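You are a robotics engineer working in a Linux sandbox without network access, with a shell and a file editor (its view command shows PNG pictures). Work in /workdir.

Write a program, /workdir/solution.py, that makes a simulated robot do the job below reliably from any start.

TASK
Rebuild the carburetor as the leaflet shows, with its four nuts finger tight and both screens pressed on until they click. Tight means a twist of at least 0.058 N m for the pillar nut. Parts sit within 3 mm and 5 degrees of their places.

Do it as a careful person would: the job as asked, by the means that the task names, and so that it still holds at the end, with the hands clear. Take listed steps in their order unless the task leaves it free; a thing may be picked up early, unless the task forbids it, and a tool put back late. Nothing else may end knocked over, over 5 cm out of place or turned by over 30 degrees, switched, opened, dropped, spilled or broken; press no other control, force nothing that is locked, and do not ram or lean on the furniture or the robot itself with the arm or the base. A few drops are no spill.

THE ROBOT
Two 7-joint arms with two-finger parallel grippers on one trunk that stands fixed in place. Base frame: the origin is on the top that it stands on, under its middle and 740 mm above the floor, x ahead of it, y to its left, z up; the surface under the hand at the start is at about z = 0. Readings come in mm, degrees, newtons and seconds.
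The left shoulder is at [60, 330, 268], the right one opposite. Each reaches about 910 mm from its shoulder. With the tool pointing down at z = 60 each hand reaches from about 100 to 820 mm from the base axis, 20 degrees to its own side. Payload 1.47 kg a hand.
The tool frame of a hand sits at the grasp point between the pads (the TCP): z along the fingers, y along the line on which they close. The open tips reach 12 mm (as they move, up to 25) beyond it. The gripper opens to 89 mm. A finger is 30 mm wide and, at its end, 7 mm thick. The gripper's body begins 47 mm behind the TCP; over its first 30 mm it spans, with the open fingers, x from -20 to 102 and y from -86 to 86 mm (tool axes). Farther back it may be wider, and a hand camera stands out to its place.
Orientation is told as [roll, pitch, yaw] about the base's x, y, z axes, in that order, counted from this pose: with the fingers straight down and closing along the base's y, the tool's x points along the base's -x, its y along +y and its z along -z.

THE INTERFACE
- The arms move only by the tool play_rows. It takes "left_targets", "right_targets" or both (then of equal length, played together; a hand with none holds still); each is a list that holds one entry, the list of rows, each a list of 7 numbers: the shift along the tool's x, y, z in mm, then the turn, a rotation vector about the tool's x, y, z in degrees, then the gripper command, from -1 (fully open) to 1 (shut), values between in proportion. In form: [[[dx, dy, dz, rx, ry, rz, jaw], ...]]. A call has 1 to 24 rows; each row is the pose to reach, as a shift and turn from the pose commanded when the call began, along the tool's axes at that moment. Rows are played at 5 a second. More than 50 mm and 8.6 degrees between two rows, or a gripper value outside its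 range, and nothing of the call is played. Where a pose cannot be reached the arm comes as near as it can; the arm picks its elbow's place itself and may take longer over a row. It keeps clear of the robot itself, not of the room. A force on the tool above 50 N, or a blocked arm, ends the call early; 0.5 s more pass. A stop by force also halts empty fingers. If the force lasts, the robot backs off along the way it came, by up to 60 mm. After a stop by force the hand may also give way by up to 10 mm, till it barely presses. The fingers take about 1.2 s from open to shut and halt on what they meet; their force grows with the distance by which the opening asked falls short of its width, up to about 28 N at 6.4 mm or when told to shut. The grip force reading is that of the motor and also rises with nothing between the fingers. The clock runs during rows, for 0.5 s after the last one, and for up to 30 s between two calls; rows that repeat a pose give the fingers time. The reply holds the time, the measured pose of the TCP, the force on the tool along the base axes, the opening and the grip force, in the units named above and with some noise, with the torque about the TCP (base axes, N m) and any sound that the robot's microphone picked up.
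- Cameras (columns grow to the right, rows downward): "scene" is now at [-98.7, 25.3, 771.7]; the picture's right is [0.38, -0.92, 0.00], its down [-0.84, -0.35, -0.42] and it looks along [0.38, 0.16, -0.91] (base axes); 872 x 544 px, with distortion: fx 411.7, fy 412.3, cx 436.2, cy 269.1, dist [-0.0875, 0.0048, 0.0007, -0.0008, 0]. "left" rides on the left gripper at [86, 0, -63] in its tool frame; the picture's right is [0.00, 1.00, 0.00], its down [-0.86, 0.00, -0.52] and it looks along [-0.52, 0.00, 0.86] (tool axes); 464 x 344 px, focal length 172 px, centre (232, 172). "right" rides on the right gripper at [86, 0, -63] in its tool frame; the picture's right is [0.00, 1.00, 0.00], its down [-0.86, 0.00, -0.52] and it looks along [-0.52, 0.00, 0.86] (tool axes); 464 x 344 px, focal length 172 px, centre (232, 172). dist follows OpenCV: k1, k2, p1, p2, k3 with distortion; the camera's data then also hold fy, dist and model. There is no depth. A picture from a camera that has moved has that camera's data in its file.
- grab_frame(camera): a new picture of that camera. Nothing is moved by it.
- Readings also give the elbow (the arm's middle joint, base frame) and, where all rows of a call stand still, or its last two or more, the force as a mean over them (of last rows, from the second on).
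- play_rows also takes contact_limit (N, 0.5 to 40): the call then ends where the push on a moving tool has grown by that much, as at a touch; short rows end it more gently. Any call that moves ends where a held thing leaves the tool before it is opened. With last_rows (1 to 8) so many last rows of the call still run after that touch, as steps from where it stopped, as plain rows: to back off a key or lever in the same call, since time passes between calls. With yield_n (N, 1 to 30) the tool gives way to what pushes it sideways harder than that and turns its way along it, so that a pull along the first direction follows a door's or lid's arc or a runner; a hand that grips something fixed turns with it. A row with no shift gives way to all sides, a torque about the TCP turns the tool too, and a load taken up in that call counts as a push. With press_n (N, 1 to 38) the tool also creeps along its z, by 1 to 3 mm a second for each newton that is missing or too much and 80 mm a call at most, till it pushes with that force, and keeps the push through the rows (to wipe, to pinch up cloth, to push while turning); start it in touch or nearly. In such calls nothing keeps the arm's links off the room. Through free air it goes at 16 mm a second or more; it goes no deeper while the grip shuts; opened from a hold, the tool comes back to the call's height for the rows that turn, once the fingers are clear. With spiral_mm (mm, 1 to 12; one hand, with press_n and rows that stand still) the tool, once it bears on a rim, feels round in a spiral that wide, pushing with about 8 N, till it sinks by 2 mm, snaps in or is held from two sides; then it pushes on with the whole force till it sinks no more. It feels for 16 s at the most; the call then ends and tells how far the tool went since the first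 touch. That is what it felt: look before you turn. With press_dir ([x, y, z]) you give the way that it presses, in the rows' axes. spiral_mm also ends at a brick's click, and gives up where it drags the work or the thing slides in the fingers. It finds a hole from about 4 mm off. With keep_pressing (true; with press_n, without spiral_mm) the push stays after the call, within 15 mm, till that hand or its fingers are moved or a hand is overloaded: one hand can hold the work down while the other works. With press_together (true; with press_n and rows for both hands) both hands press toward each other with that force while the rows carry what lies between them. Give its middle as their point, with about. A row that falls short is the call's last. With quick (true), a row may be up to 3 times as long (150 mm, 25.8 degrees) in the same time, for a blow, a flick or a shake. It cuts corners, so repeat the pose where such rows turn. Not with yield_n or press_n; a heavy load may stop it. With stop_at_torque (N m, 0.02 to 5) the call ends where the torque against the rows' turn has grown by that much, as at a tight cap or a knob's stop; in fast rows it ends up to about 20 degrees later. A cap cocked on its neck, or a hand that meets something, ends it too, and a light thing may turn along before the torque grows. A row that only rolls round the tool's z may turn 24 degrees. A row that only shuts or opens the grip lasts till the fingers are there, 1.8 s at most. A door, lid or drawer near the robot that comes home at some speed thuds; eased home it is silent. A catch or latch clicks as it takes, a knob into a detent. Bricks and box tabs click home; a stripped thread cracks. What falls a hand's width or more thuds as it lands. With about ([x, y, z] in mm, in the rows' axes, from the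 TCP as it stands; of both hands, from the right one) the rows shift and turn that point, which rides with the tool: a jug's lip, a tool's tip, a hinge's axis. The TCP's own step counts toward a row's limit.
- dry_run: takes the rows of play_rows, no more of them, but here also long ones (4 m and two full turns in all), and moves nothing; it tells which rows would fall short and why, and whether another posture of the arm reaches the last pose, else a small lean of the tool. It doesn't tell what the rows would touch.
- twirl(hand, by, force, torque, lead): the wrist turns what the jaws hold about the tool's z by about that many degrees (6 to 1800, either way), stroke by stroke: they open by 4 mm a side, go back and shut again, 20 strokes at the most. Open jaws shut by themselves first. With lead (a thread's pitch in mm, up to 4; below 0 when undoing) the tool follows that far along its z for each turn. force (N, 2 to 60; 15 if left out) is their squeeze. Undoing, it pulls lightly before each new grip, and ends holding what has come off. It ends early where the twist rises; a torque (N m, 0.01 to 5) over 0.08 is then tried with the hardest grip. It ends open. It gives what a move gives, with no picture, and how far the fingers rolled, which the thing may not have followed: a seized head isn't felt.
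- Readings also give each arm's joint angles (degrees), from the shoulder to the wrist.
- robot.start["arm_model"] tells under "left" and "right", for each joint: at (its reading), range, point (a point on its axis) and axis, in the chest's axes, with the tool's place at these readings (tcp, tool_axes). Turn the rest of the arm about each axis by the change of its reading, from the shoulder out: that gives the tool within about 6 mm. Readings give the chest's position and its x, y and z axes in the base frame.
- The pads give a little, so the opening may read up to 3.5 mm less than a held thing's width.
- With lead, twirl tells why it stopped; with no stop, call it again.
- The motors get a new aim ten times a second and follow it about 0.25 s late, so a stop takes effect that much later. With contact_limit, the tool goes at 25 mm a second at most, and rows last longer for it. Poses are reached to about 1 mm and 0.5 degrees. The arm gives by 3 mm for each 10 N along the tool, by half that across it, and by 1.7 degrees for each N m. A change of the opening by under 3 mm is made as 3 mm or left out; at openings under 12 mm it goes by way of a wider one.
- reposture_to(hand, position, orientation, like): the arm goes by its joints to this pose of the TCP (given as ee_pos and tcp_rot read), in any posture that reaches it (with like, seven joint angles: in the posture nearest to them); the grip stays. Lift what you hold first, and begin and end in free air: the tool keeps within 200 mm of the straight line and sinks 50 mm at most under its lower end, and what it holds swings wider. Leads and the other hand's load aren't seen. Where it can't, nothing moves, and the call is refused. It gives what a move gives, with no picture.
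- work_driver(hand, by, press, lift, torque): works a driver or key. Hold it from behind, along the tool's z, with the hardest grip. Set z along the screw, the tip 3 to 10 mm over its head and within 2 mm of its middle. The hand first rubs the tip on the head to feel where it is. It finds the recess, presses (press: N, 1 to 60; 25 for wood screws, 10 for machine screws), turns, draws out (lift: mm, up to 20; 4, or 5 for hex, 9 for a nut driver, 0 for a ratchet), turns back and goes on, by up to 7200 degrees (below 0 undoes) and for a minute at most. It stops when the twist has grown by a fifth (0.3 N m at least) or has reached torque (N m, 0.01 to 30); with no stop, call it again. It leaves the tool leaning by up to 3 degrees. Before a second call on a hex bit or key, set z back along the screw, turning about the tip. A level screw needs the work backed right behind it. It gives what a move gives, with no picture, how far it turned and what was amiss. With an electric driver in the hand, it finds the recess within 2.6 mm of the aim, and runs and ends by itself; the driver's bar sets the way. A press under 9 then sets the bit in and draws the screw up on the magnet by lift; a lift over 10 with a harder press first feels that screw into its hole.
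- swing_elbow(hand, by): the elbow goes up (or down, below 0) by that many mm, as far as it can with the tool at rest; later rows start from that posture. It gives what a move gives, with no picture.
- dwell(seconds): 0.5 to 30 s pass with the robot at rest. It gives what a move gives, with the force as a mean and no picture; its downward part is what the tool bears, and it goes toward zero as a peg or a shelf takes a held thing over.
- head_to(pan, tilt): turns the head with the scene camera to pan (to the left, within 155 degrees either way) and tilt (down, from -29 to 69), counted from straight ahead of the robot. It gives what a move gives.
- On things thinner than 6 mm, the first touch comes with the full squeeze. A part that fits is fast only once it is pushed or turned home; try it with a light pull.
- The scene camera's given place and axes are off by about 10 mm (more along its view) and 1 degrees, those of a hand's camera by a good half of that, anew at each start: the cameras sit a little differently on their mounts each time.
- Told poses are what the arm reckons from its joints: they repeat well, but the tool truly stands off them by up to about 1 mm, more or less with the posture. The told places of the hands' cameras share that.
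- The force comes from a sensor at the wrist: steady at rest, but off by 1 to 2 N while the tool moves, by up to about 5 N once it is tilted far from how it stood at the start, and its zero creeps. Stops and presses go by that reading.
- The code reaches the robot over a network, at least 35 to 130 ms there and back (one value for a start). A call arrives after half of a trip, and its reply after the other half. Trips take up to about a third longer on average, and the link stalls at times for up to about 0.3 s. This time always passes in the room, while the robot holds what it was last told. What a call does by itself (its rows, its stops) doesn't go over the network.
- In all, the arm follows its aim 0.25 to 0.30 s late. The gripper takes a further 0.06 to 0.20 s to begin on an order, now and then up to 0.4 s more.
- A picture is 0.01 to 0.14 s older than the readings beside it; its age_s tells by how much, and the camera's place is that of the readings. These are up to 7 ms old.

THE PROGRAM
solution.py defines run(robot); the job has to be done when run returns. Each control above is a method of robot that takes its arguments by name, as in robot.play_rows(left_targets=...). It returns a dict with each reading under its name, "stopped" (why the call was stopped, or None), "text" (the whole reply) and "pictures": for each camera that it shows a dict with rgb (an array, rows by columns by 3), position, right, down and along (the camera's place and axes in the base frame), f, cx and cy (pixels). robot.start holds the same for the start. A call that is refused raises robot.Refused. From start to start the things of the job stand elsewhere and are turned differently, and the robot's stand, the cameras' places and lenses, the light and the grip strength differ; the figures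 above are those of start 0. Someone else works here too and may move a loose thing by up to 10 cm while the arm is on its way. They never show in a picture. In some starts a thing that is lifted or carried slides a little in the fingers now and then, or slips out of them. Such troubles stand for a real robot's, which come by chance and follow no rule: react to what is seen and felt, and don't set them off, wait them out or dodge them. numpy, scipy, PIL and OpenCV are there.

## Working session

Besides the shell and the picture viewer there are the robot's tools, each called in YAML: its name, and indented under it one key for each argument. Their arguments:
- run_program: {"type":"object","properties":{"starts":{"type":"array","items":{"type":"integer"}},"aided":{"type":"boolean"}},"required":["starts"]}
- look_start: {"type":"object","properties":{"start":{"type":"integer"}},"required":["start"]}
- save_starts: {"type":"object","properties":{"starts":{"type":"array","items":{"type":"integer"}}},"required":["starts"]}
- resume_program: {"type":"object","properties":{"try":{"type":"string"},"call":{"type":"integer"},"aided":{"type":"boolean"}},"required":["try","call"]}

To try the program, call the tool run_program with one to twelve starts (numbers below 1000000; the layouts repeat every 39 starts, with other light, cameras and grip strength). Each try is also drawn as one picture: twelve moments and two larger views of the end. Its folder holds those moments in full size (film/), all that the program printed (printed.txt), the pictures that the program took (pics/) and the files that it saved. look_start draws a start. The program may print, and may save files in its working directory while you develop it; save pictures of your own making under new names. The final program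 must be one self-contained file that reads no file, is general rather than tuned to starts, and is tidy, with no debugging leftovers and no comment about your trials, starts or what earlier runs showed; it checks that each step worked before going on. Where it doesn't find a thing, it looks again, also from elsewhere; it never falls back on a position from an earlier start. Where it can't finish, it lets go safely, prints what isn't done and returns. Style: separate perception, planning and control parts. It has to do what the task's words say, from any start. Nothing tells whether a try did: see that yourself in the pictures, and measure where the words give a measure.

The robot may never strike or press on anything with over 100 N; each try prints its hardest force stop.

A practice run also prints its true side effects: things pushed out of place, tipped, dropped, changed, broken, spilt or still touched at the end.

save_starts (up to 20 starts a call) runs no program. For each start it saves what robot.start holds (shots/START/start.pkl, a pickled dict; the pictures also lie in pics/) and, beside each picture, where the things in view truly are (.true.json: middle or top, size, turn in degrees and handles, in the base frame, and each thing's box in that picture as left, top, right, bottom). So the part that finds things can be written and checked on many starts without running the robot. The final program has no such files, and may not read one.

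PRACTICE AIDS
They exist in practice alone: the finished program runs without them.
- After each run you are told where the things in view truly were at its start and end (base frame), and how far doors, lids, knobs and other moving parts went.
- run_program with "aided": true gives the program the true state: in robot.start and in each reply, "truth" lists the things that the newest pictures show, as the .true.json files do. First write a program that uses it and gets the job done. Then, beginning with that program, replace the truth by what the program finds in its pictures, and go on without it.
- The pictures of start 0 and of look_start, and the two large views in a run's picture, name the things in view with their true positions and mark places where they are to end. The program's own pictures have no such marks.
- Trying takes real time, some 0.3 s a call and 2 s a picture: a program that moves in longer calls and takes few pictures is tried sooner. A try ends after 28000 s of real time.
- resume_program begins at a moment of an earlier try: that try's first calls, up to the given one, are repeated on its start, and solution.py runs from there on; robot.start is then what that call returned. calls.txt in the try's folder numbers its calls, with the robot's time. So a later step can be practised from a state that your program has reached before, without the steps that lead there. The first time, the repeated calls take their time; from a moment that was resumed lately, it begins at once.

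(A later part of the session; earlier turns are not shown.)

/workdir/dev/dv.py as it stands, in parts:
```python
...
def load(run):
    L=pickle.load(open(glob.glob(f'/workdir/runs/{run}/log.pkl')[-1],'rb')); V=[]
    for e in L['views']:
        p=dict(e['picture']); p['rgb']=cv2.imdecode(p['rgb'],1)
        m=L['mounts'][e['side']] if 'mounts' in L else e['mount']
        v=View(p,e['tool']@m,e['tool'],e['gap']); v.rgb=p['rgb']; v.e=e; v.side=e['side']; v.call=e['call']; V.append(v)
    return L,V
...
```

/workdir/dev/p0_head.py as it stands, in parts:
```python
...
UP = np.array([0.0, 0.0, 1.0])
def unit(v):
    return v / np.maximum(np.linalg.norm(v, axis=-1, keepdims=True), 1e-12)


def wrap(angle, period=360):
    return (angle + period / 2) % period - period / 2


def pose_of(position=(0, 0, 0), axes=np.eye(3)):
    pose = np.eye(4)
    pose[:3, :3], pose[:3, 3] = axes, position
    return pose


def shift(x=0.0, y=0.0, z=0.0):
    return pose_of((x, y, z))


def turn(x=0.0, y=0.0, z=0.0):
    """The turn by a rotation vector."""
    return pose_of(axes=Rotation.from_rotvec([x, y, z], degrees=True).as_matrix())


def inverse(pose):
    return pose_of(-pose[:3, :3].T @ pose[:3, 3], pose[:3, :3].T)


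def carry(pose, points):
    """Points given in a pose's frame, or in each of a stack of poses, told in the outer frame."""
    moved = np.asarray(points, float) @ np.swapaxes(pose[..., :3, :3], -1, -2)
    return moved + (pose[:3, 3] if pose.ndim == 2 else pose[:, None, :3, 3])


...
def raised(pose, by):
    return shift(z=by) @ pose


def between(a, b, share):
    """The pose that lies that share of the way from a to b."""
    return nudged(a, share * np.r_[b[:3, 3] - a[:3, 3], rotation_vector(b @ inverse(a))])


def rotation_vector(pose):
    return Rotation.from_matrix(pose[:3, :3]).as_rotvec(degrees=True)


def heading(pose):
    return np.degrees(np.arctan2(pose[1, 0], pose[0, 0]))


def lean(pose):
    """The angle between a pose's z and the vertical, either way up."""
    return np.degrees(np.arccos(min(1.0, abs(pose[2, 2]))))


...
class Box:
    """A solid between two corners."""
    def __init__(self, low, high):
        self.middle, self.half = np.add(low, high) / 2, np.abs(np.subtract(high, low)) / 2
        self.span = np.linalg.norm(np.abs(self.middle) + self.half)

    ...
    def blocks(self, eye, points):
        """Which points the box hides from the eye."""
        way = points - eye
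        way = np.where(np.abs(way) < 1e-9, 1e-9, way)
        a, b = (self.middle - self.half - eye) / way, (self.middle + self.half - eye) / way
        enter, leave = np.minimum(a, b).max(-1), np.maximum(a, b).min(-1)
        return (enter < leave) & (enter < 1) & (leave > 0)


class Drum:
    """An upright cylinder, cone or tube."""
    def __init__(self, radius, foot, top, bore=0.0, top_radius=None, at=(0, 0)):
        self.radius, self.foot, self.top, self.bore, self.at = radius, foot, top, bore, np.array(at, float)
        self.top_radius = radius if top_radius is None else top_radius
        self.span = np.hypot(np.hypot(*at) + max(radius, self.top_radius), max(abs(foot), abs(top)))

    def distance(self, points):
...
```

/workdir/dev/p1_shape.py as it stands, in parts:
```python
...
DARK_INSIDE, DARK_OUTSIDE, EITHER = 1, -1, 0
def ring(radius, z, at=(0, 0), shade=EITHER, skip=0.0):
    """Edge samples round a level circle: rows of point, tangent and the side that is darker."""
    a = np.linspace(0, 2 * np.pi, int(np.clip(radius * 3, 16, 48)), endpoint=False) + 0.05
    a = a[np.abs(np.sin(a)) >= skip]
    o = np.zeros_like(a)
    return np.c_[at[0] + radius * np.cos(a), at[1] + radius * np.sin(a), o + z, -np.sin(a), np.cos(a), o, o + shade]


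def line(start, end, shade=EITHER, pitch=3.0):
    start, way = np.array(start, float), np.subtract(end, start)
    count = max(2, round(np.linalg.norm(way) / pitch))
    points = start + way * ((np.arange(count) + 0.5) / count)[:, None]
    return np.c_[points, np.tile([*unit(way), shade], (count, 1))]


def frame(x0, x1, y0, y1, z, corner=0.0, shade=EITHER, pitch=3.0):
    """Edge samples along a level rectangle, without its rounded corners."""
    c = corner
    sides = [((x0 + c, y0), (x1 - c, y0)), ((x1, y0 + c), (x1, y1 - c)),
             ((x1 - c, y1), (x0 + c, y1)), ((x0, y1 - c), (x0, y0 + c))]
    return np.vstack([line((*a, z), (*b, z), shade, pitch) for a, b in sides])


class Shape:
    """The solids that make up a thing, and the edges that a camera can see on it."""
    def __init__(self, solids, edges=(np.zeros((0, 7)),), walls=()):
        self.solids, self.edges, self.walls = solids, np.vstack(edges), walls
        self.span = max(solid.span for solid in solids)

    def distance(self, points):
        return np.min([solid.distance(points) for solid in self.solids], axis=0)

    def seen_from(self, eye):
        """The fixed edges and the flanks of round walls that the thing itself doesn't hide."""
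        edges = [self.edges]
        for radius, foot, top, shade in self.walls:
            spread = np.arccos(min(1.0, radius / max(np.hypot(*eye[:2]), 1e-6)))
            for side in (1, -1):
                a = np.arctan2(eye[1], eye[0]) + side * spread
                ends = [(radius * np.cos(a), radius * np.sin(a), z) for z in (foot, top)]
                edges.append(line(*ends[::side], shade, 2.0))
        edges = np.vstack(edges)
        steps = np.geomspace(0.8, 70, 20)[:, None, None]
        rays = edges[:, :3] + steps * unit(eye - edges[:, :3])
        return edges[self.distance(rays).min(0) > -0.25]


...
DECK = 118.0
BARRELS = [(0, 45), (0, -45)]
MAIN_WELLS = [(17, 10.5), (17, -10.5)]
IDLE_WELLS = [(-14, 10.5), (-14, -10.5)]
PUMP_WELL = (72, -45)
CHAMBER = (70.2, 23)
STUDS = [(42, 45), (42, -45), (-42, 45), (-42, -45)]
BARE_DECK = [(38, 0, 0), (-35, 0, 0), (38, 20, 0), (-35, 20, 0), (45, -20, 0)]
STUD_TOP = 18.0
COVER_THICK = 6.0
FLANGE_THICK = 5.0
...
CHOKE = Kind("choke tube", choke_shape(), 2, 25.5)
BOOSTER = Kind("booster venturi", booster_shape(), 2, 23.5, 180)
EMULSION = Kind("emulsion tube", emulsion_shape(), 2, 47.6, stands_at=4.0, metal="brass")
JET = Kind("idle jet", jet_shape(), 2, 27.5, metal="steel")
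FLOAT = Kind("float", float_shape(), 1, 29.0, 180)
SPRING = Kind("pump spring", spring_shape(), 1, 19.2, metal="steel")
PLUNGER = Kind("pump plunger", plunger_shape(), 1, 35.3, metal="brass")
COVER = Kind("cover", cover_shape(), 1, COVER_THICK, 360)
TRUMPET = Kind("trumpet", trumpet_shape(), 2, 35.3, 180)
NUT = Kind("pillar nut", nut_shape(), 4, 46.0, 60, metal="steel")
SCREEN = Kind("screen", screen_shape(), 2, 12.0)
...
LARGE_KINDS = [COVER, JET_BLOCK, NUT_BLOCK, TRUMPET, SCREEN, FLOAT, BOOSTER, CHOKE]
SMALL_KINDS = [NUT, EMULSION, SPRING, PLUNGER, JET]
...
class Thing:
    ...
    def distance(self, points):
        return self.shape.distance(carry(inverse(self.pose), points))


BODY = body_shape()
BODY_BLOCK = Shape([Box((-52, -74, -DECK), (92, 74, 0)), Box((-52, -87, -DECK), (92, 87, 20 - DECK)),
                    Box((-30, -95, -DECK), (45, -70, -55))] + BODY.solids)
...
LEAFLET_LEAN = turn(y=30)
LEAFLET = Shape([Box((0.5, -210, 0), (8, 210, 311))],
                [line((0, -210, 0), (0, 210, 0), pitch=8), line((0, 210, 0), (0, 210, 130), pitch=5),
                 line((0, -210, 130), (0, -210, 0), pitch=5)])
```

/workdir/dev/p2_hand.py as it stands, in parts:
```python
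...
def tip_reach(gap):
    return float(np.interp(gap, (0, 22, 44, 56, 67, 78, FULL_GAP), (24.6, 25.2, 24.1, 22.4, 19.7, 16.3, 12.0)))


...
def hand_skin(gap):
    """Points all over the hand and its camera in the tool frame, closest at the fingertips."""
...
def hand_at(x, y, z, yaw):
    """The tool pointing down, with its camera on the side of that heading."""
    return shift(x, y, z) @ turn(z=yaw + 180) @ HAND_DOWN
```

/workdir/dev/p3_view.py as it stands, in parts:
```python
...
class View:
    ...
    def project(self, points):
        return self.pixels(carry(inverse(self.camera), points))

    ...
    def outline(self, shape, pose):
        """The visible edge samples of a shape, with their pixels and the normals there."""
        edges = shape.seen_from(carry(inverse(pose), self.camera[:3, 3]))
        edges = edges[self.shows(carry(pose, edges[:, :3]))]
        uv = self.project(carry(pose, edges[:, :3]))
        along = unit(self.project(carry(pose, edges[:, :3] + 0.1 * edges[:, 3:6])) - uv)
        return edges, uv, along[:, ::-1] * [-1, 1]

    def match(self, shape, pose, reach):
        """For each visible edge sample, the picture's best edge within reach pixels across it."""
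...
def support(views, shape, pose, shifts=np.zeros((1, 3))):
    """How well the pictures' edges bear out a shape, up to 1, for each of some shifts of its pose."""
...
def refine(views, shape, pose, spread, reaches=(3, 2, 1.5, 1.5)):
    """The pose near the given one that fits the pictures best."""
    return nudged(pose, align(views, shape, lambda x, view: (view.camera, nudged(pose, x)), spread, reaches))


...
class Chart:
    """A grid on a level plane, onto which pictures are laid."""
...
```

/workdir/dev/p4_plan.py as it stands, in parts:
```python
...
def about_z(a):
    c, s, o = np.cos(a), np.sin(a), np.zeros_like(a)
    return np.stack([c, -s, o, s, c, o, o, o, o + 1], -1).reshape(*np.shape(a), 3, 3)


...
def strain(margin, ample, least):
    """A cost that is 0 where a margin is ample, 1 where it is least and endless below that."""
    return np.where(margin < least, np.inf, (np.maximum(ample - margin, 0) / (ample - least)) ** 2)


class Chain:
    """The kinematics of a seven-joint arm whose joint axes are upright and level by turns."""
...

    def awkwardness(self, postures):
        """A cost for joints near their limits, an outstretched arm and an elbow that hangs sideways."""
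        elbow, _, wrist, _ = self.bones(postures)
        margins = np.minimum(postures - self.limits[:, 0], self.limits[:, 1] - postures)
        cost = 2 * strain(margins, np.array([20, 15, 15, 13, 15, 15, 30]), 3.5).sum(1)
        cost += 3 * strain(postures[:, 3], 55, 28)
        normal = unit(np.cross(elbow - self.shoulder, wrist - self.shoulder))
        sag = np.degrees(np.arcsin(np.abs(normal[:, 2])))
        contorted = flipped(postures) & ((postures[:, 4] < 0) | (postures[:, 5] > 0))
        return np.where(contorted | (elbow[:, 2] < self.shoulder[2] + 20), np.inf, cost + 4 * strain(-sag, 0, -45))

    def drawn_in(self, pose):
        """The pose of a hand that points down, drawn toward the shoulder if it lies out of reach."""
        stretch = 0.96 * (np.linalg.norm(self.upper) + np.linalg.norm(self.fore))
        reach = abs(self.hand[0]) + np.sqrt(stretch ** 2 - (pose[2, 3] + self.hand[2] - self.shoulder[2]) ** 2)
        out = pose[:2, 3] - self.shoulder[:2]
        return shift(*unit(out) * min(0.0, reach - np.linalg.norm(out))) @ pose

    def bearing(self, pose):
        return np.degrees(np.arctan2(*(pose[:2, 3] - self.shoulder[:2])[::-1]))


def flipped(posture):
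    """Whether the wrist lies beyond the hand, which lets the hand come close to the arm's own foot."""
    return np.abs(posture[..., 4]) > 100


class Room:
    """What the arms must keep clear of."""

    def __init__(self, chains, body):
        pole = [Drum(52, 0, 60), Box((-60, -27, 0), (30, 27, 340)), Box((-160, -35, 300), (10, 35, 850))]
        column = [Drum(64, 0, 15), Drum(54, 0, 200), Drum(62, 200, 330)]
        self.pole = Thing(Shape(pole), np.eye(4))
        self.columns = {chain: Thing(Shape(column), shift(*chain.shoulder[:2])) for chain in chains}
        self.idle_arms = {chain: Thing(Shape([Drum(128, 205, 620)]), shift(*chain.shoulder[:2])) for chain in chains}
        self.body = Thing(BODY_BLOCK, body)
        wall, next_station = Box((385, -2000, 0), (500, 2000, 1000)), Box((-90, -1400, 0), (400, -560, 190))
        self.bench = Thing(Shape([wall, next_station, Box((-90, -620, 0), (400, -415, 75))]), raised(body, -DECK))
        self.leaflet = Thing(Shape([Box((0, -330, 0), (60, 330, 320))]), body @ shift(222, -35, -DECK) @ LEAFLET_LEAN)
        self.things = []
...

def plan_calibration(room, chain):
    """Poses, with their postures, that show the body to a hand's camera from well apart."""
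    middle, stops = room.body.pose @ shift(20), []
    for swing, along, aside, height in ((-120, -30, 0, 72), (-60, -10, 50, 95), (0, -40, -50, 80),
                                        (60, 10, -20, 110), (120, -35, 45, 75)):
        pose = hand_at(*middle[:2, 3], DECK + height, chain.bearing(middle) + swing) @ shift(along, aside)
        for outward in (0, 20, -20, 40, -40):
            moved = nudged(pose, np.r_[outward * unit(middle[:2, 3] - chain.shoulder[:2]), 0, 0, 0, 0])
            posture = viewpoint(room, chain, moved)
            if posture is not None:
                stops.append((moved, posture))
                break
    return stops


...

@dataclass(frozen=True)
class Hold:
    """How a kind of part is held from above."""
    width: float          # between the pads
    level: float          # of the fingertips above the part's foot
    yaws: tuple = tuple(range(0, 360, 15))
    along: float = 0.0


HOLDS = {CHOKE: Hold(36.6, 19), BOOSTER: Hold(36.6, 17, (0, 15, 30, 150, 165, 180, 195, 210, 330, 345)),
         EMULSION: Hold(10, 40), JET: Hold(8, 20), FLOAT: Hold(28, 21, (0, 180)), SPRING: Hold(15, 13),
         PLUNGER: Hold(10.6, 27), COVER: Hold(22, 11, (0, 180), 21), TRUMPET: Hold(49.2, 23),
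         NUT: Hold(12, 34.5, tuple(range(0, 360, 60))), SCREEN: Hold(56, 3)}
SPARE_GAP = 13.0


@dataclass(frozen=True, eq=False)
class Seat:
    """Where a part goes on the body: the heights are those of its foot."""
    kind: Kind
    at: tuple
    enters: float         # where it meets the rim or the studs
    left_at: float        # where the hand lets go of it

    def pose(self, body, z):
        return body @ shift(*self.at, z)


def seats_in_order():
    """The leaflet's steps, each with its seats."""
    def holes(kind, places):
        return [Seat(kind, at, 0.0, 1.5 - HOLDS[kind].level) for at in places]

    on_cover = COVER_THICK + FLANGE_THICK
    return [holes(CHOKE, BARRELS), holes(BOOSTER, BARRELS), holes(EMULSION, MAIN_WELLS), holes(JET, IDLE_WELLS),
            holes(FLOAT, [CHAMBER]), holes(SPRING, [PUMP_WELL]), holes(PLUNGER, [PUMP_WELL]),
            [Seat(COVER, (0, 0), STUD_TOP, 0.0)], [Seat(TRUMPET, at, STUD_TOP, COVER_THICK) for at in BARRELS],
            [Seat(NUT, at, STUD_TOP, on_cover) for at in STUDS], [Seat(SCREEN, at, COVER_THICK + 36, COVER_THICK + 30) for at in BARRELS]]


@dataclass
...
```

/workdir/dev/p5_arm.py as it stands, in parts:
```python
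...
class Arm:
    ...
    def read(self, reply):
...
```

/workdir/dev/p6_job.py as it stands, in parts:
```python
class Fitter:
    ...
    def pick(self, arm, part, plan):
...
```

View /tmp/m.png

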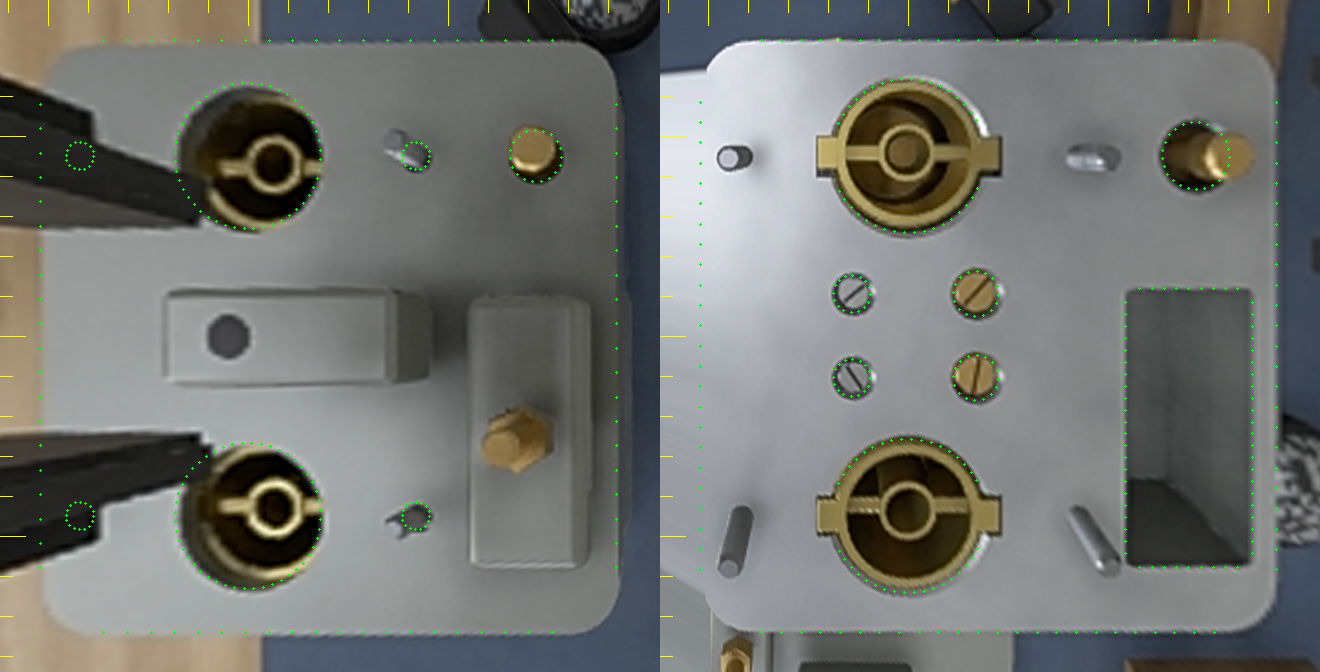

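```bash
cd /workdir/dev; python3 - <<'E'
p=open('p1_shape.py').read()
p=p.replace('''        for radius, foot, top, shade in self.walls:
            spread = np.arccos(min(1.0, radius / max(np.hypot(*eye[:2]), 1e-6)))
            for side in (1, -1):
                a = np.arctan2(eye[1], eye[0]) + side * spread
                ends = [(radius * np.cos(a), radius * np.sin(a), z) for z in (foot, top)]
''','''        for radius, foot, top, shade, x, y in self.walls:
            spread = np.arccos(min(1.0, radius / max(np.hypot(eye[0] - x, eye[1] - y), 1e-6)))
            for side in (1, -1):
                a = np.arctan2(eye[1] - y, eye[0] - x) + side * spread
                ends = [(x + radius * np.cos(a), y + radius * np.sin(a), z) for z in (foot, top)]
''').replace("np.vstack(edges), walls\n","np.vstack(edges), [(*wall, 0, 0)[:6] for wall in walls]\n").replace("STUD_TOP = 18.0","STUD_TOP = 16.0")
open('p1_shape.py','w').write(p)
E
cat > /tmp/a.py <<'E'
exec(open('dv.py').read())
def resid(V,poses,groups,solids):
    for name,E in groups.items():
        out=[]
        for v,pose in zip(V,poses):
            sh=Shape(solids,[E]); pts,uv,n,w=v.match(sh,pose,2.5)
            if not len(pts): continue
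            k=np.array([np.linalg.norm(E[:,:3]-p,axis=1).argmin() for p in pts]); o=np.cross(E[k,3:6],UP)
            d=((v.project(carry(pose,pts+o))-v.project(carry(pose,pts)))*n).sum(1)
            m=((uv-v.project(carry(pose,pts)))*n).sum(1)/d
            out+=list(m[(w>.6)&(np.abs(d)>.5)])
        if out: print(f'{name}:{np.median(out):+.2f}({len(out)})',end='  ')
    print()
L,V=load('010_start4'); L2,V2=load('011_start4'); b=L['body']
W=[v for v in V if v.call<20 and v.call>0][:5]+[v for v in V if v.call>64 and v.e['tag']=='place'][2::3]
P=[refine([v],BODY,b,(1.5,1.5,.5,0,0,.5)) for v in W]
def sides(x0,x1,y0,y1,z,c): return dict(x0=line((x0,y1-c,z),(x0,y0+c,z)),x1=line((x1,y0+c,z),(x1,y1-c,z)),y0=line((x0+c,y0,z),(x1-c,y0,z)),y1=line((x1-c,y1,z),(x0+c,y1,z)))
resid(W,P,sides(-52,92,-74,74,0,13),BODY.solids); resid(W,P,sides(54.4,86,-11.8,57.8,0,2),BODY.solids)
C={v.call:v for v in V2}
W=[C[k] for k in (269,271)]; c=refine(W,COVER.shape,shift(316.85,224.21)@turn(z=181),(3,3,.3,0,0,3)); print(c[:3,3],heading(c))
W+=[C[287]]; P=[c,c,refine([C[287]],COVER.shape,b,(2,2,.3,0,0,1))]
G=sides(-52,92,-74,74,6,13); G.update({f'barrel{i}':ring(18.2,6,a) for i,a in enumerate(BARRELS)}); G.update({f'stud{i}':ring(3.5,6,a) for i,a in enumerate(STUDS)}); G['pump']=ring(6.5,6,PUMP_WELL)
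resid(W[:2],P,G,COVER.shape.solids)
for lo in (6,):
  S=Shape([Drum(2.9,0,15.5,at=a) for a in STUDS],[ring(2.9,15.5,a) for a in STUDS],[(3,11,15,EITHER,*a) for a in STUDS])
  for k in (249,267,287,301,304,310,322,325,331,344,347,359):
    v=C[k]; f=refine([v],S,b,(1,1,.2,0,0,.2),(2,1.5,1.5)); g=refine([v],COVER.shape,b,(2,2,.3,0,0,1))
    print(k,v.side,'studs',f[:2,3]-b[:2,3],len(v.outline(S,f)[0]),round(support([v],S,f)[0],2),'cover',g[:2,3]-b[:2,3],round(heading(g)-heading(b),2))
E
python3 - < /tmp/a.py
```

```text
x0:-0.03(408)  x1:+0.27(459)  y0:+0.09(421)  y1:+0.04(436)  
x0:-0.03(258)  x1:-0.22(263)  y0:-0.04(100)  y1:-0.25(90)  
[316.65 224.07   0.23] -179.2867899990085
x0:+0.25(41)  x1:+0.07(82)  y0:+0.07(78)  y1:+0.02(78)  barrel0:-0.02(75)  barrel1:-0.12(73)  stud0:-0.08(32)  stud1:-0.21(32)  pump:-0.06(38)  
249 right studs [0.6 0.2] 76 0.5 cover [0.09 0.11] -0.26
267 right studs [ 0.55 -0.12] 80 0.54 cover [ 0.13 -0.15] 0.15
287 right studs [ 0.29 -0.34] 40 0.23 cover [0.41 0.54] -0.18
301 left studs [0.13 0.47] 67 0.28 cover [0.93 1.33] 0.14
304 left studs [0.45 0.23] 61 0.38 cover [1.   1.37] 0.12
310 left studs [0.29 0.56] 80 0.39 cover [0.97 1.05] 0.16
322 left studs [-0.65 -0.26] 60 0.2 cover [1.01 0.9 ] 0.34
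325 left studs [ 0.33 -0.01] 61 0.08 cover [0.85 0.87] 0.24
331 left studs [-0.24  0.42] 80 0.34 cover [1.   1.07] 0.29
344 left studs [-0.02  0.75] 80 0.3 cover [1.61 1.61] -0.19
347 left studs [-0.21  0.5 ] 80 0.17 cover [1.19 1.43] 0.1
359 left studs [0.02 0.88] 73 0.04 cover [1.56 1.32] 0.09
```

```bash
cd /workdir/dev; mkdir -p old; cp p*.py old/; python3 - <<'E'
p=open('p4_plan.py').read()
head=p[:p.index('    def awkwardness')]
rest='''    def awkwardness(self, postures):
        """A cost for joints near their limits, an outstretched arm and an elbow that hangs sideways."""
        elbow, _, wrist, _ = self.bones(postures)
        margins = np.minimum(postures - self.limits[:, 0], self.limits[:, 1] - postures)
        cost = 2 * strain(margins, np.array([20, 15, 15, 13, 15, 15, 30]), 3.5).sum(1)
        cost += 3 * strain(postures[:, 3], 55, 28) + 3 * strain(-np.abs(postures[:, 4]), -50, -100)
        normal = unit(np.cross(elbow - self.shoulder, wrist - self.shoulder))
        sag = np.degrees(np.arcsin(np.abs(normal[:, 2])))
        return np.where(elbow[:, 2] < self.shoulder[2] + 20, np.inf, cost + 4 * strain(-sag, 0, -45))

    def bearing(self, pose):
        return np.degrees(np.arctan2(*(pose[:2, 3] - self.shoulder[:2])[::-1]))

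    def radius(self, pose):
        return np.linalg.norm(pose[:2, 3] - self.shoulder[:2])

    def place(self, radius, bearing, z):
        return np.r_[self.shoulder[:2] + carry(turn(z=bearing), (radius, 0, 0))[:2], z]


class Room:
    """Where things are, and what the arms must keep clear of."""

    def __init__(self, chains, body):
        pole = [Drum(52, 0, 60), Box((-60, -27, 0), (30, 27, 340)), Box((-160, -35, 300), (10, 35, 850))]
        column = [Drum(64, 0, 15), Drum(54, 0, 200), Drum(62, 200, 330)]
        self.pole = Thing(Shape(pole), np.eye(4))
        self.columns = {chain: Thing(Shape(column), shift(*chain.shoulder[:2])) for chain in chains}
        self.idle_arms = {chain: Thing(Shape([Drum(128, 205, 620)]), shift(*chain.shoulder[:2])) for chain in chains}
        self.body = Thing(BODY_BLOCK, body)
        wall, next_station = Box((385, -2000, 0), (500, 2000, 1000)), Box((-90, -1400, 0), (400, -560, 190))
        self.bench = Thing(Shape([wall, next_station, Box((-90, -620, 0), (400, -415, 75))]), raised(body, -DECK))
        self.leaflet = Thing(Shape([Box((0, -330, 0), (60, 330, 320))]), body @ shift(222, -35, -DECK) @ LEAFLET_LEAN)
        self.things = []

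    def screens(self):
        """Boxes that hide what lies behind them, each with the way into its frame."""
        return [(inverse(self.body.pose), Box((-52, -74, -DECK), (92, 74, -3))),
                (np.eye(4), Box((-40, -25, 0), (28, 25, 330))),
                *((inverse(column.pose), Box((-45, -45, 0), (45, 45, 300))) for column in self.columns.values())]

    def is_bench(self, points):
        """Which level places a loose part may lie on."""
        local, places = carry(inverse(self.body.pose), points), points * [1, 1, 0] + [0, 0, 10]
        free = (local[..., 1] > -405) & (local[..., 0] < 360) & (points[..., 0] > 15)
        free &= (np.abs(local[..., 0] - 18) > 69) | (np.abs(local[..., 1]) > 89)
        free &= (local[..., 0] < 235) | (np.abs(carry(inverse(self.leaflet.pose), places)[..., 1]) > 205)
        for thing in [self.pole, *self.columns.values()]:
            free &= thing.distance(places) > 6
        return free

    def bench_cells(self, middle, reach):
        """Places spread over the bench within a reach, or two, of a middle, at the height of a small part."""
        cells = Chart(middle - reach, middle + reach, 25).points(25).reshape(-1, 3)
        return cells[self.is_bench(cells) & (np.abs(cells[:, :2] - middle) <= reach).all(1)]

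    def robot_itself(self, chain):
        return [self.pole, *self.columns.values(), *(idle for c, idle in self.idle_arms.items() if c is not chain)]

    def hand_cost(self, chain, poses, skin, ample=14.0, least=0.3, leave_out=None):
        """For each pose of a hand with that skin, a cost for the things that it comes near."""
        points = carry(poses, skin)
        cost = np.where(points[..., 2].min(1) < max(least, 0.6), np.inf, 0.0)
        itself = self.robot_itself(chain)
        for thing in [*itself, self.body, self.bench, self.leaflet, *self.things]:
            near = (thing.distance(poses[:, :3, 3]) < 165 + ample) & (cost < np.inf)
            if near.any() and thing is not leave_out:
                local = carry(inverse(thing.pose), points[near])
                near_points = np.linalg.norm(local, axis=-1) < thing.shape.span + ample + 8
                room = np.full(near_points.shape, np.inf)
                for solid in thing.shape.solids:
                    room[near_points] = solid.distance(local[near_points])
                    cost[near] += 3 * strain(room.min(1) - 8 * (thing in itself), ample, least)
        return cost

    def arm_cost(self, chain, postures, pose):
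        """For each posture, a cost for what the arm's links come near, its own shoulder included."""
        bones = np.array(chain.bones(postures))
        points = np.concatenate([bones[:-1] + share * np.diff(bones, axis=0) for share in (0.25, 0.5, 0.75, 1)])
        others = [thing for thing in self.robot_itself(chain) if thing is not self.columns[chain]]
        room = np.min([thing.distance(points) for thing in [*others, self.body, self.bench, self.leaflet]], axis=(0, 1))
        room = np.minimum(room, points[..., 2].min(0) - 25)
        housing = chain.shoulder + about_z(np.radians(postures[:, 0] * chain.signs[0])) @ [0, 78 * chain.signs[0], 0]
        balls = [(bones[2], 50), (bones[3], 42), (carry(pose, (0, 0, -110)), 55), (carry(pose, (80, 0, -80)), 30)]
        own = [self.columns[chain].distance(middle) - radius for middle, radius in balls[:2]]
        own += [np.linalg.norm(middle - housing, axis=1) - 52 - radius for middle, radius in balls]
        return 3 * strain(room, 110, 55) + 3 * strain(np.min(own, axis=0), 35, 2)

    def best_posture(self, chain, pose):
        """The best posture for a pose and its cost, which is endless if there is none."""
        postures = chain.postures(pose)
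        cost = chain.awkwardness(postures)
        postures, cost = postures[cost < np.inf], cost[cost < np.inf]
        if not len(postures):
            return None, np.inf
        cost += self.arm_cost(chain, postures, pose)
        return postures[cost.argmin()], cost.min()


def effort(a, b, pitch, angle):
    """How many steps of that length or angle lead from one pose to another."""
    return max(np.linalg.norm(b[:3, 3] - a[:3, 3]) / pitch, np.linalg.norm(rotation_vector(b @ inverse(a))) / angle)


TALLEST_PART = 52.0


def plan_way(room, chain, start, posture, goal, goal_posture, skin, low=False):
    """Poses that swing round the arm's foot to a goal and rise where something is in the way.

    The hand turns the way that its last joint allows. A low way stays near the bench for as long as it can.
    """
    sweep = wrap(chain.bearing(goal) - chain.bearing(start))
    swing = sweep - chain.signs[6] * (goal_posture[6] - posture[6])
    swing += wrap(heading(goal) - heading(start) - swing)
    unswung, radii, heights = turn(z=-swing) @ goal, (chain.radius(start), chain.radius(goal)), (start[2, 3], goal[2, 3])
    best = np.inf, None
    for detour, bulge in enumerate((0, 70, -70, 140, -140)):
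        if best[0] <= 2 + detour:
            break
        length = np.hypot(abs(radii[1] - radii[0]) + 2 * abs(bulge), np.radians(sweep) * max(radii))
        shares = np.linspace(0, 1, 2 + int(max(length / 22, abs(swing) / 15, effort(start, unswung, np.inf, 12))))
        way = np.array([pose_of(
            chain.place(np.interp(s, (0, 1), radii) + bulge * np.sin(np.pi * s), chain.bearing(start) + s * sweep,
                        min(heights) if low else np.interp(s, (0, 1), heights)),
            (turn(z=s * swing) @ between(start, unswung, s))[:3, :3]) for s in shares])
        way[:, 2, 3] += np.maximum(TALLEST_PART + 6 - carry(way, skin)[..., 2].min(1), 0)
        blocked = np.arange(len(way))
        while len(blocked) and way[:, 2, 3].max() < 400:
            blocked = blocked[room.hand_cost(chain, way[blocked], skin, 15, 14) == np.inf]
            way[blocked, 2, 3] += 18
        ticks = np.arange(len(way))
        way[:, 2, 3] = (way[:, 2, 3] - 35 * np.maximum(np.abs(ticks - ticks[:, None]) - 1, 0)).max(1)
        cost = max(min(room.best_posture(chain, pose)[1], 30) for pose in way[::2])
        cost += 50 * len(blocked) + detour + max(way[:, 2, 3].max() - max(*heights, 220), 0) / 40
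        best = min(best, (cost, way), key=lambda pair: pair[0])
    return [*best[1], goal]


LOOKING_GAP = 30.0


def viewpoint(room, chain, pose):
    """The posture in which the hand can look from a pose, or None."""
    posture, cost = room.best_posture(chain, pose)
    return posture if cost < 2 and room.hand_cost(chain, pose[None], hand_skin(LOOKING_GAP), 40, 16)[0] < np.inf else None


'''
cal=p[p.index('def plan_calibration'):p.index('@dataclass(frozen=True)\nclass Hold')]
tail='''@dataclass(frozen=True)
class Hold:
    """How a kind of part is held. Heights count from its foot."""
    width: float          # between the pads
    zone: tuple           # the heights between which the pads can bear on it
    tips: float           # the height of the fingertips when it is held from above
    yaws: tuple = tuple(range(0, 360, 15))
    floor: float = 0.0    # the fingertips must stay above this
    along: float = 0.0
    squeeze: float = 99.0


HOLDS = {CHOKE: Hold(37.5, (1, 25), 13),
         BOOSTER: Hold(37.5, (1, 23), 12, (0, 15, 30, 150, 165, 180, 195, 210, 330, 345)),
         EMULSION: Hold(10, (34, 48), 32),
         JET: Hold(8, (15, 28), 16),
         FLOAT: Hold(28, (3, 27), 15, (0, 180)),
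         SPRING: Hold(15, (1, 20), 10.5),
         PLUNGER: Hold(10.6, (26, 36), 26.5, floor=12),
         COVER: Hold(22, (7, 23), 9, (0, 180), floor=6, along=21),
         TRUMPET: Hold(48.5, (33, 36), 22, floor=5),
         NUT: Hold(12, (5, 46), 35, tuple(range(0, 360, 60))),
         SCREEN: Hold(56, (1, 11), 2.5, squeeze=3)}
SPARE_GAP = 13.0


@dataclass(frozen=True, eq=False)
class Seat:
    """Where a part goes on the body. The heights are those of its foot."""
    kind: Kind
    at: tuple
    home: float
    enters: float = 0.0   # where it meets the rim, or the studs
    hover: float = STUD_TOP + 9

    @property
    def let_go(self):
        """The height at which the hand lets go: at home, or where the fingertips come near the body."""
        return max(self.home, 1.5 - HOLDS[self.kind].tips)

    def pose(self, body, z):
        return body @ shift(*self.at, z)


BELL_TOP = COVER_THICK + 36
STEPS = [[Seat(CHOKE, at, -51) for at in BARRELS],
         [Seat(BOOSTER, at, -25) for at in BARRELS],
         [Seat(EMULSION, at, -49) for at in MAIN_WELLS],
         [Seat(JET, at, -29) for at in IDLE_WELLS],
         [Seat(FLOAT, CHAMBER, -35)],
         [Seat(SPRING, PUMP_WELL, -44)],
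         [Seat(PLUNGER, PUMP_WELL, -24)],
         [Seat(COVER, (0, 0), 0, STUD_TOP, STUD_TOP + 14)],
         [Seat(TRUMPET, at, COVER_THICK, STUD_TOP, 33) for at in BARRELS],
         [Seat(NUT, at, COVER_THICK + FLANGE_THICK, STUD_TOP, 40) for at in STUDS],
         [Seat(SCREEN, at, BELL_TOP - 8, BELL_TOP, 66) for at in BARRELS]]


@dataclass(eq=False)
class Transfer:
    """One way to take a part from where it is to a goal."""
    cost: float
    chain: Chain
    part: Thing
    hold: Hold
    grip: np.ndarray      # the tool's pose in the part's frame
    pick_posture: np.ndarray
    goal: np.ndarray      # the part's pose at the end
    goal_posture: np.ndarray


def grips_from_above(hold):
    """Poses of the tool in a part's frame, each with a cost."""
    return [(hand_at(hold.along, 0, hold.tips + tip_reach(hold.width), yaw), 0.0) for yaw in hold.yaws]


def slanted_grips(hold, yaws, slants, rests):
    """Grips that lean round the closing axis and keep the fingertips off the bench in each resting pose."""
    line = np.arange(hold.zone[0], hold.zone[1] + 0.1, 0.5)
    across, up = (grid.ravel() for grid in np.meshgrid(np.arange(-20, 20.1, 1), np.arange(-8, hold.zone[1] + 14, 1)))
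    grips = []
    for yaw in yaws:
        for slant in slants:
            axes = hand_at(hold.along, 0, 0, yaw) @ turn(y=slant)
            tips = carry(shift(hold.along) @ turn(z=yaw), np.c_[across, 0 * up, up])
            corners = tips + np.array([-15.5, 15.5])[:, None, None] * axes[:3, 0]
            clear = (corners[..., 2].min(0) > hold.floor + 1.5) | (hold.floor == 0)
            for rest in rests:
                clear &= (carry(rest, corners)[..., 2].min(0) > 1.4) & ((rest @ axes)[2, 2] < -0.3)
            on_pad = (np.c_[0 * line + hold.along, 0 * line, line] - tips[:, None]) @ axes[:3, :3]
            bears = (np.abs(on_pad[..., 0]) < 14) & (on_pad[..., 2] < -1) & (on_pad[..., 2] > -24)
            length = bears.sum(1) / 2
            margin = np.minimum(15 - np.abs(on_pad[..., 0]), -on_pad[..., 2]).max(1)
            cost = 2 * strain(length, min(10, np.ptp(line)), 1.5) + 2 * strain(margin, 7, 1.2) + abs(slant) / 40
            cost = np.where(clear, cost - up / 100 + np.abs(across) / 100, np.inf)
            for side in (across < -6, np.abs(across) <= 6, across > 6):
                k = np.where(side, cost, np.inf).argmin()
                if side[k] and cost[k] < np.inf:
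                    grips.append((pose_of(tips[k], axes[:3, :3]) @ shift(z=-tip_reach(hold.width)), cost[k] + 0.5))
    return grips


def plan_transfers(room, chains, part, hold, grips, goals, most=24):
    """The ways to take a part to one of some poses, best first. chains gives a cost for the use of each arm."""
    skin, known, found = hand_skin(hold.width + SPARE_GAP), {}, []

    def reach(chain, pose, back):
        key = chain, (pose.round(2) + 0.0).tobytes()
        if key not in known:
            posture, cost = room.best_posture(chain, pose)
            if cost < np.inf:
                corridor = np.array([pose @ shift(z=-d) for d in (0, back / 2, back)])
                cost += room.hand_cost(chain, corridor, skin, leave_out=part).max()
            if cost < np.inf:
                cost += room.best_posture(chain, corridor[-1])[1] / 2
            known[key] = posture, cost
        return known[key]

    for chain, extra in chains.items():
        picks = [(grip, cost, *reach(chain, part.pose @ grip, 80)) for grip, cost in grips]
        for grip, grip_cost, posture, cost in sorted(picks, key=lambda pick: pick[1] + pick[3])[:most]:
            for goal, goal_cost in goals if cost < np.inf else ():
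                end_posture, end_cost = reach(chain, goal @ grip, 40)
                if end_cost < np.inf:
                    total = extra + grip_cost + cost + goal_cost + end_cost + abs(end_posture[6] - posture[6]) / 240
                    found.append(Transfer(total, chain, part, hold, grip, posture, goal, end_posture))
    return sorted(found, key=lambda transfer: transfer.cost)


def free_spots(room, part, near, count=4):
    """Open places on the bench, each with a cost, where a part can be put down and taken again from above."""
    cells = room.bench_cells(room.body.pose[:2, 3] + (0, 20), np.array([210, 380])) * [1, 1, 0] + [0, 0, 5]
    others = [room.body, room.pole, room.leaflet, room.bench, *(thing for thing in room.things if thing is not part)]
    free = np.min([thing.distance(cells) - 45 * (thing.kind is None) for thing in others], axis=0) - part.shape.radius
    radii = np.array([np.linalg.norm(cells[:, :2] - chain.shoulder[:2], axis=1) for chain in room.columns])
    cost = 4 * strain(free, 45, 4) + 3 * strain(radii.min(0), 290, 230) + 3 * strain(-radii.min(0), -560, -660)
    cost += np.linalg.norm(cells[:, :2] - near, axis=1) / 200
    spots = []
    while len(spots) < count and cost.min() < np.inf:
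        k = cost.argmin()
        spots.append((shift(*cells[k, :2]), cost[k]))
        cost[np.linalg.norm(cells - cells[k], axis=1) < 90] = np.inf
    return spots


def plan_move_aside(room, chains, part):
    """The ways to take an upright part that can't be had from above to an open spot."""
    hold = HOLDS[part.kind]
    grips = slanted_grips(hold, hold.yaws, (0, 15, -15, 28, -28, 40, -40), [np.eye(4)])
    goals = [(spot @ turn(z=yaw) @ shift(-hold.along), cost)
             for spot, cost in free_spots(room, part, part.pose[:2, 3]) for yaw in range(0, 360, 45)]
    return plan_transfers(room, chains, part, hold, grips, goals, 8)


'''
open('p4_plan.py','w').write(head+rest+cal+tail)
p=open('p2_hand.py').read()
open('p2_hand.py','w').write(p)
p=open('p1_shape.py').read()
p=p.replace('''        self.span = max(solid.span for solid in solids)
''','''        self.span = max(solid.span for solid in solids)
        self.bounds = Box(np.min([solid.low for solid in solids], 0), np.max([solid.high for solid in solids], 0))
        self.radius = self.bounds.half[:2].max() * (1.25 if self.bounds.half[:2].min() > 60 else 1)
''')
open('p1_shape.py','w').write(p)
p=open('p0_head.py').read()
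p=p.replace('''        self.middle, self.half = np.add(low, high) / 2, np.abs(np.subtract(high, low)) / 2
''','''        self.low, self.high = np.minimum(low, high), np.maximum(low, high)
        self.middle, self.half = (self.low + self.high) / 2, (self.high - self.low) / 2
''').replace('''        self.span = np.hypot(np.hypot(*at) + max(radius, self.top_radius), max(abs(foot), abs(top)))
''','''        widest = max(radius, self.top_radius)
        self.low, self.high = np.r_[self.at - widest, foot], np.r_[self.at + widest, top]
        self.span = np.hypot(np.hypot(*at) + widest, max(abs(foot), abs(top)))
''').replace("a, b = (self.middle - self.half - eye) / way, (self.middle + self.half - eye) / way","a, b = (self.low - eye) / way, (self.high - eye) / way")
open('p0_head.py','w').write(p)
E
cat > evplan.py <<'E'
exec(open('det.py').read())
K={k.name:k for k in LARGE_KINDS+SMALL_KINDS}
def setup(s):
    st=pickle.load(open(f'/workdir/shots/{s}/start.pkl','rb'))
    C={h:Chain(st['arm_model'][h],np.array(st['chest position'])) for h in ('left','right')}
    b,F=pickle.load(open(f'/tmp/stock{s}.pkl','rb'))
    room=Room(list(C.values()),b); room.things=[Thing(K[n].shape,p,K[n]) for n,p,_ in F]
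    room.leaflet=Thing(LEAFLET,b@shift(232,0,-118)@LEAFLET_LEAN)
    return room,C,b
E
cat > /tmp/a.py <<'E'
exec(open('evplan.py').read())
for s in eval(sys.argv[1]):
    room,C,b=setup(s); wr={c:0 for c in C.values()}; out=[]; t0=time.time()
    for step in STEPS:
        seat=step[0]; kind=seat.kind; end=seat.pose(b,seat.let_go); hold=HOLDS[kind]
        goals=[(end@turn(z=y),0) for y in range(0,360,kind.period if kind.period>60 else 15)]
        for part in [t for t in room.things if t.kind is kind]:
            P=plan_transfers(room,wr,part,hold,grips_from_above(hold),goals)
            if not P or P[0].cost>10:
                t1=time.time(); Q=plan_move_aside(room,wr,part)
                out.append(f"\n   {kind.name.split()[-1]}{part.pose[:2,3].round().astype(int)}"+(f"={P[0].cost:.0f}" if P else '')+(f" -> {Q[0].cost:.0f} {'LR'[Q[0].chain is C['right']]} lean {lean(Q[0].grip):.0f} to {Q[0].goal[:2,3].round()} {Q[0].pick_posture.round()} {time.time()-t1:.0f}s" if Q else ' -> NONE'))
            room.things.remove(part)
    print(s,f'{time.time()-t0:.0f}s',b[:2,3].round(),' '.join(out))
E
(python3 - "(0,1,2,3,4,5,7,8)" < /tmp/a.py > /tmp/o1 2>&1 &  python3 - "(12,15,17,18,6,9,11)" < /tmp/a.py > /tmp/o2 2>&1; wait); cat /tmp/o1 /tmp/o2
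```

```text
Traceback (most recent call last):
  File "<stdin>", line 1, in <module>
  File "<string>", line 1, in <module>
  File "<string>", line 1, in <module>
  File "<string>", line 3, in <module>
  File "/workdir/dev/p6_job.py", line 1, in <module>
    class Fitter:
  File "/workdir/dev/p6_job.py", line 27, in Fitter
    def travel(self, arm, goal, posture, height=TRAVEL_HEIGHT, load=np.zeros((0, 3)), **options):
                                                ^^^^^^^^^^^^^
NameError: name 'TRAVEL_HEIGHT' is not defined
Traceback (most recent call last):
  File "<stdin>", line 1, in <module>
  File "<string>", line 1, in <module>
  File "<string>", line 1, in <module>
  File "<string>", line 3, in <module>
  File "/workdir/dev/p6_job.py", line 1, in <module>
    class Fitter:
  File "/workdir/dev/p6_job.py", line 27, in Fitter
    def travel(self, arm, goal, posture, height=TRAVEL_HEIGHT, load=np.zeros((0, 3)), **options):
                                                ^^^^^^^^^^^^^
NameError: name 'TRAVEL_HEIGHT' is not defined
```

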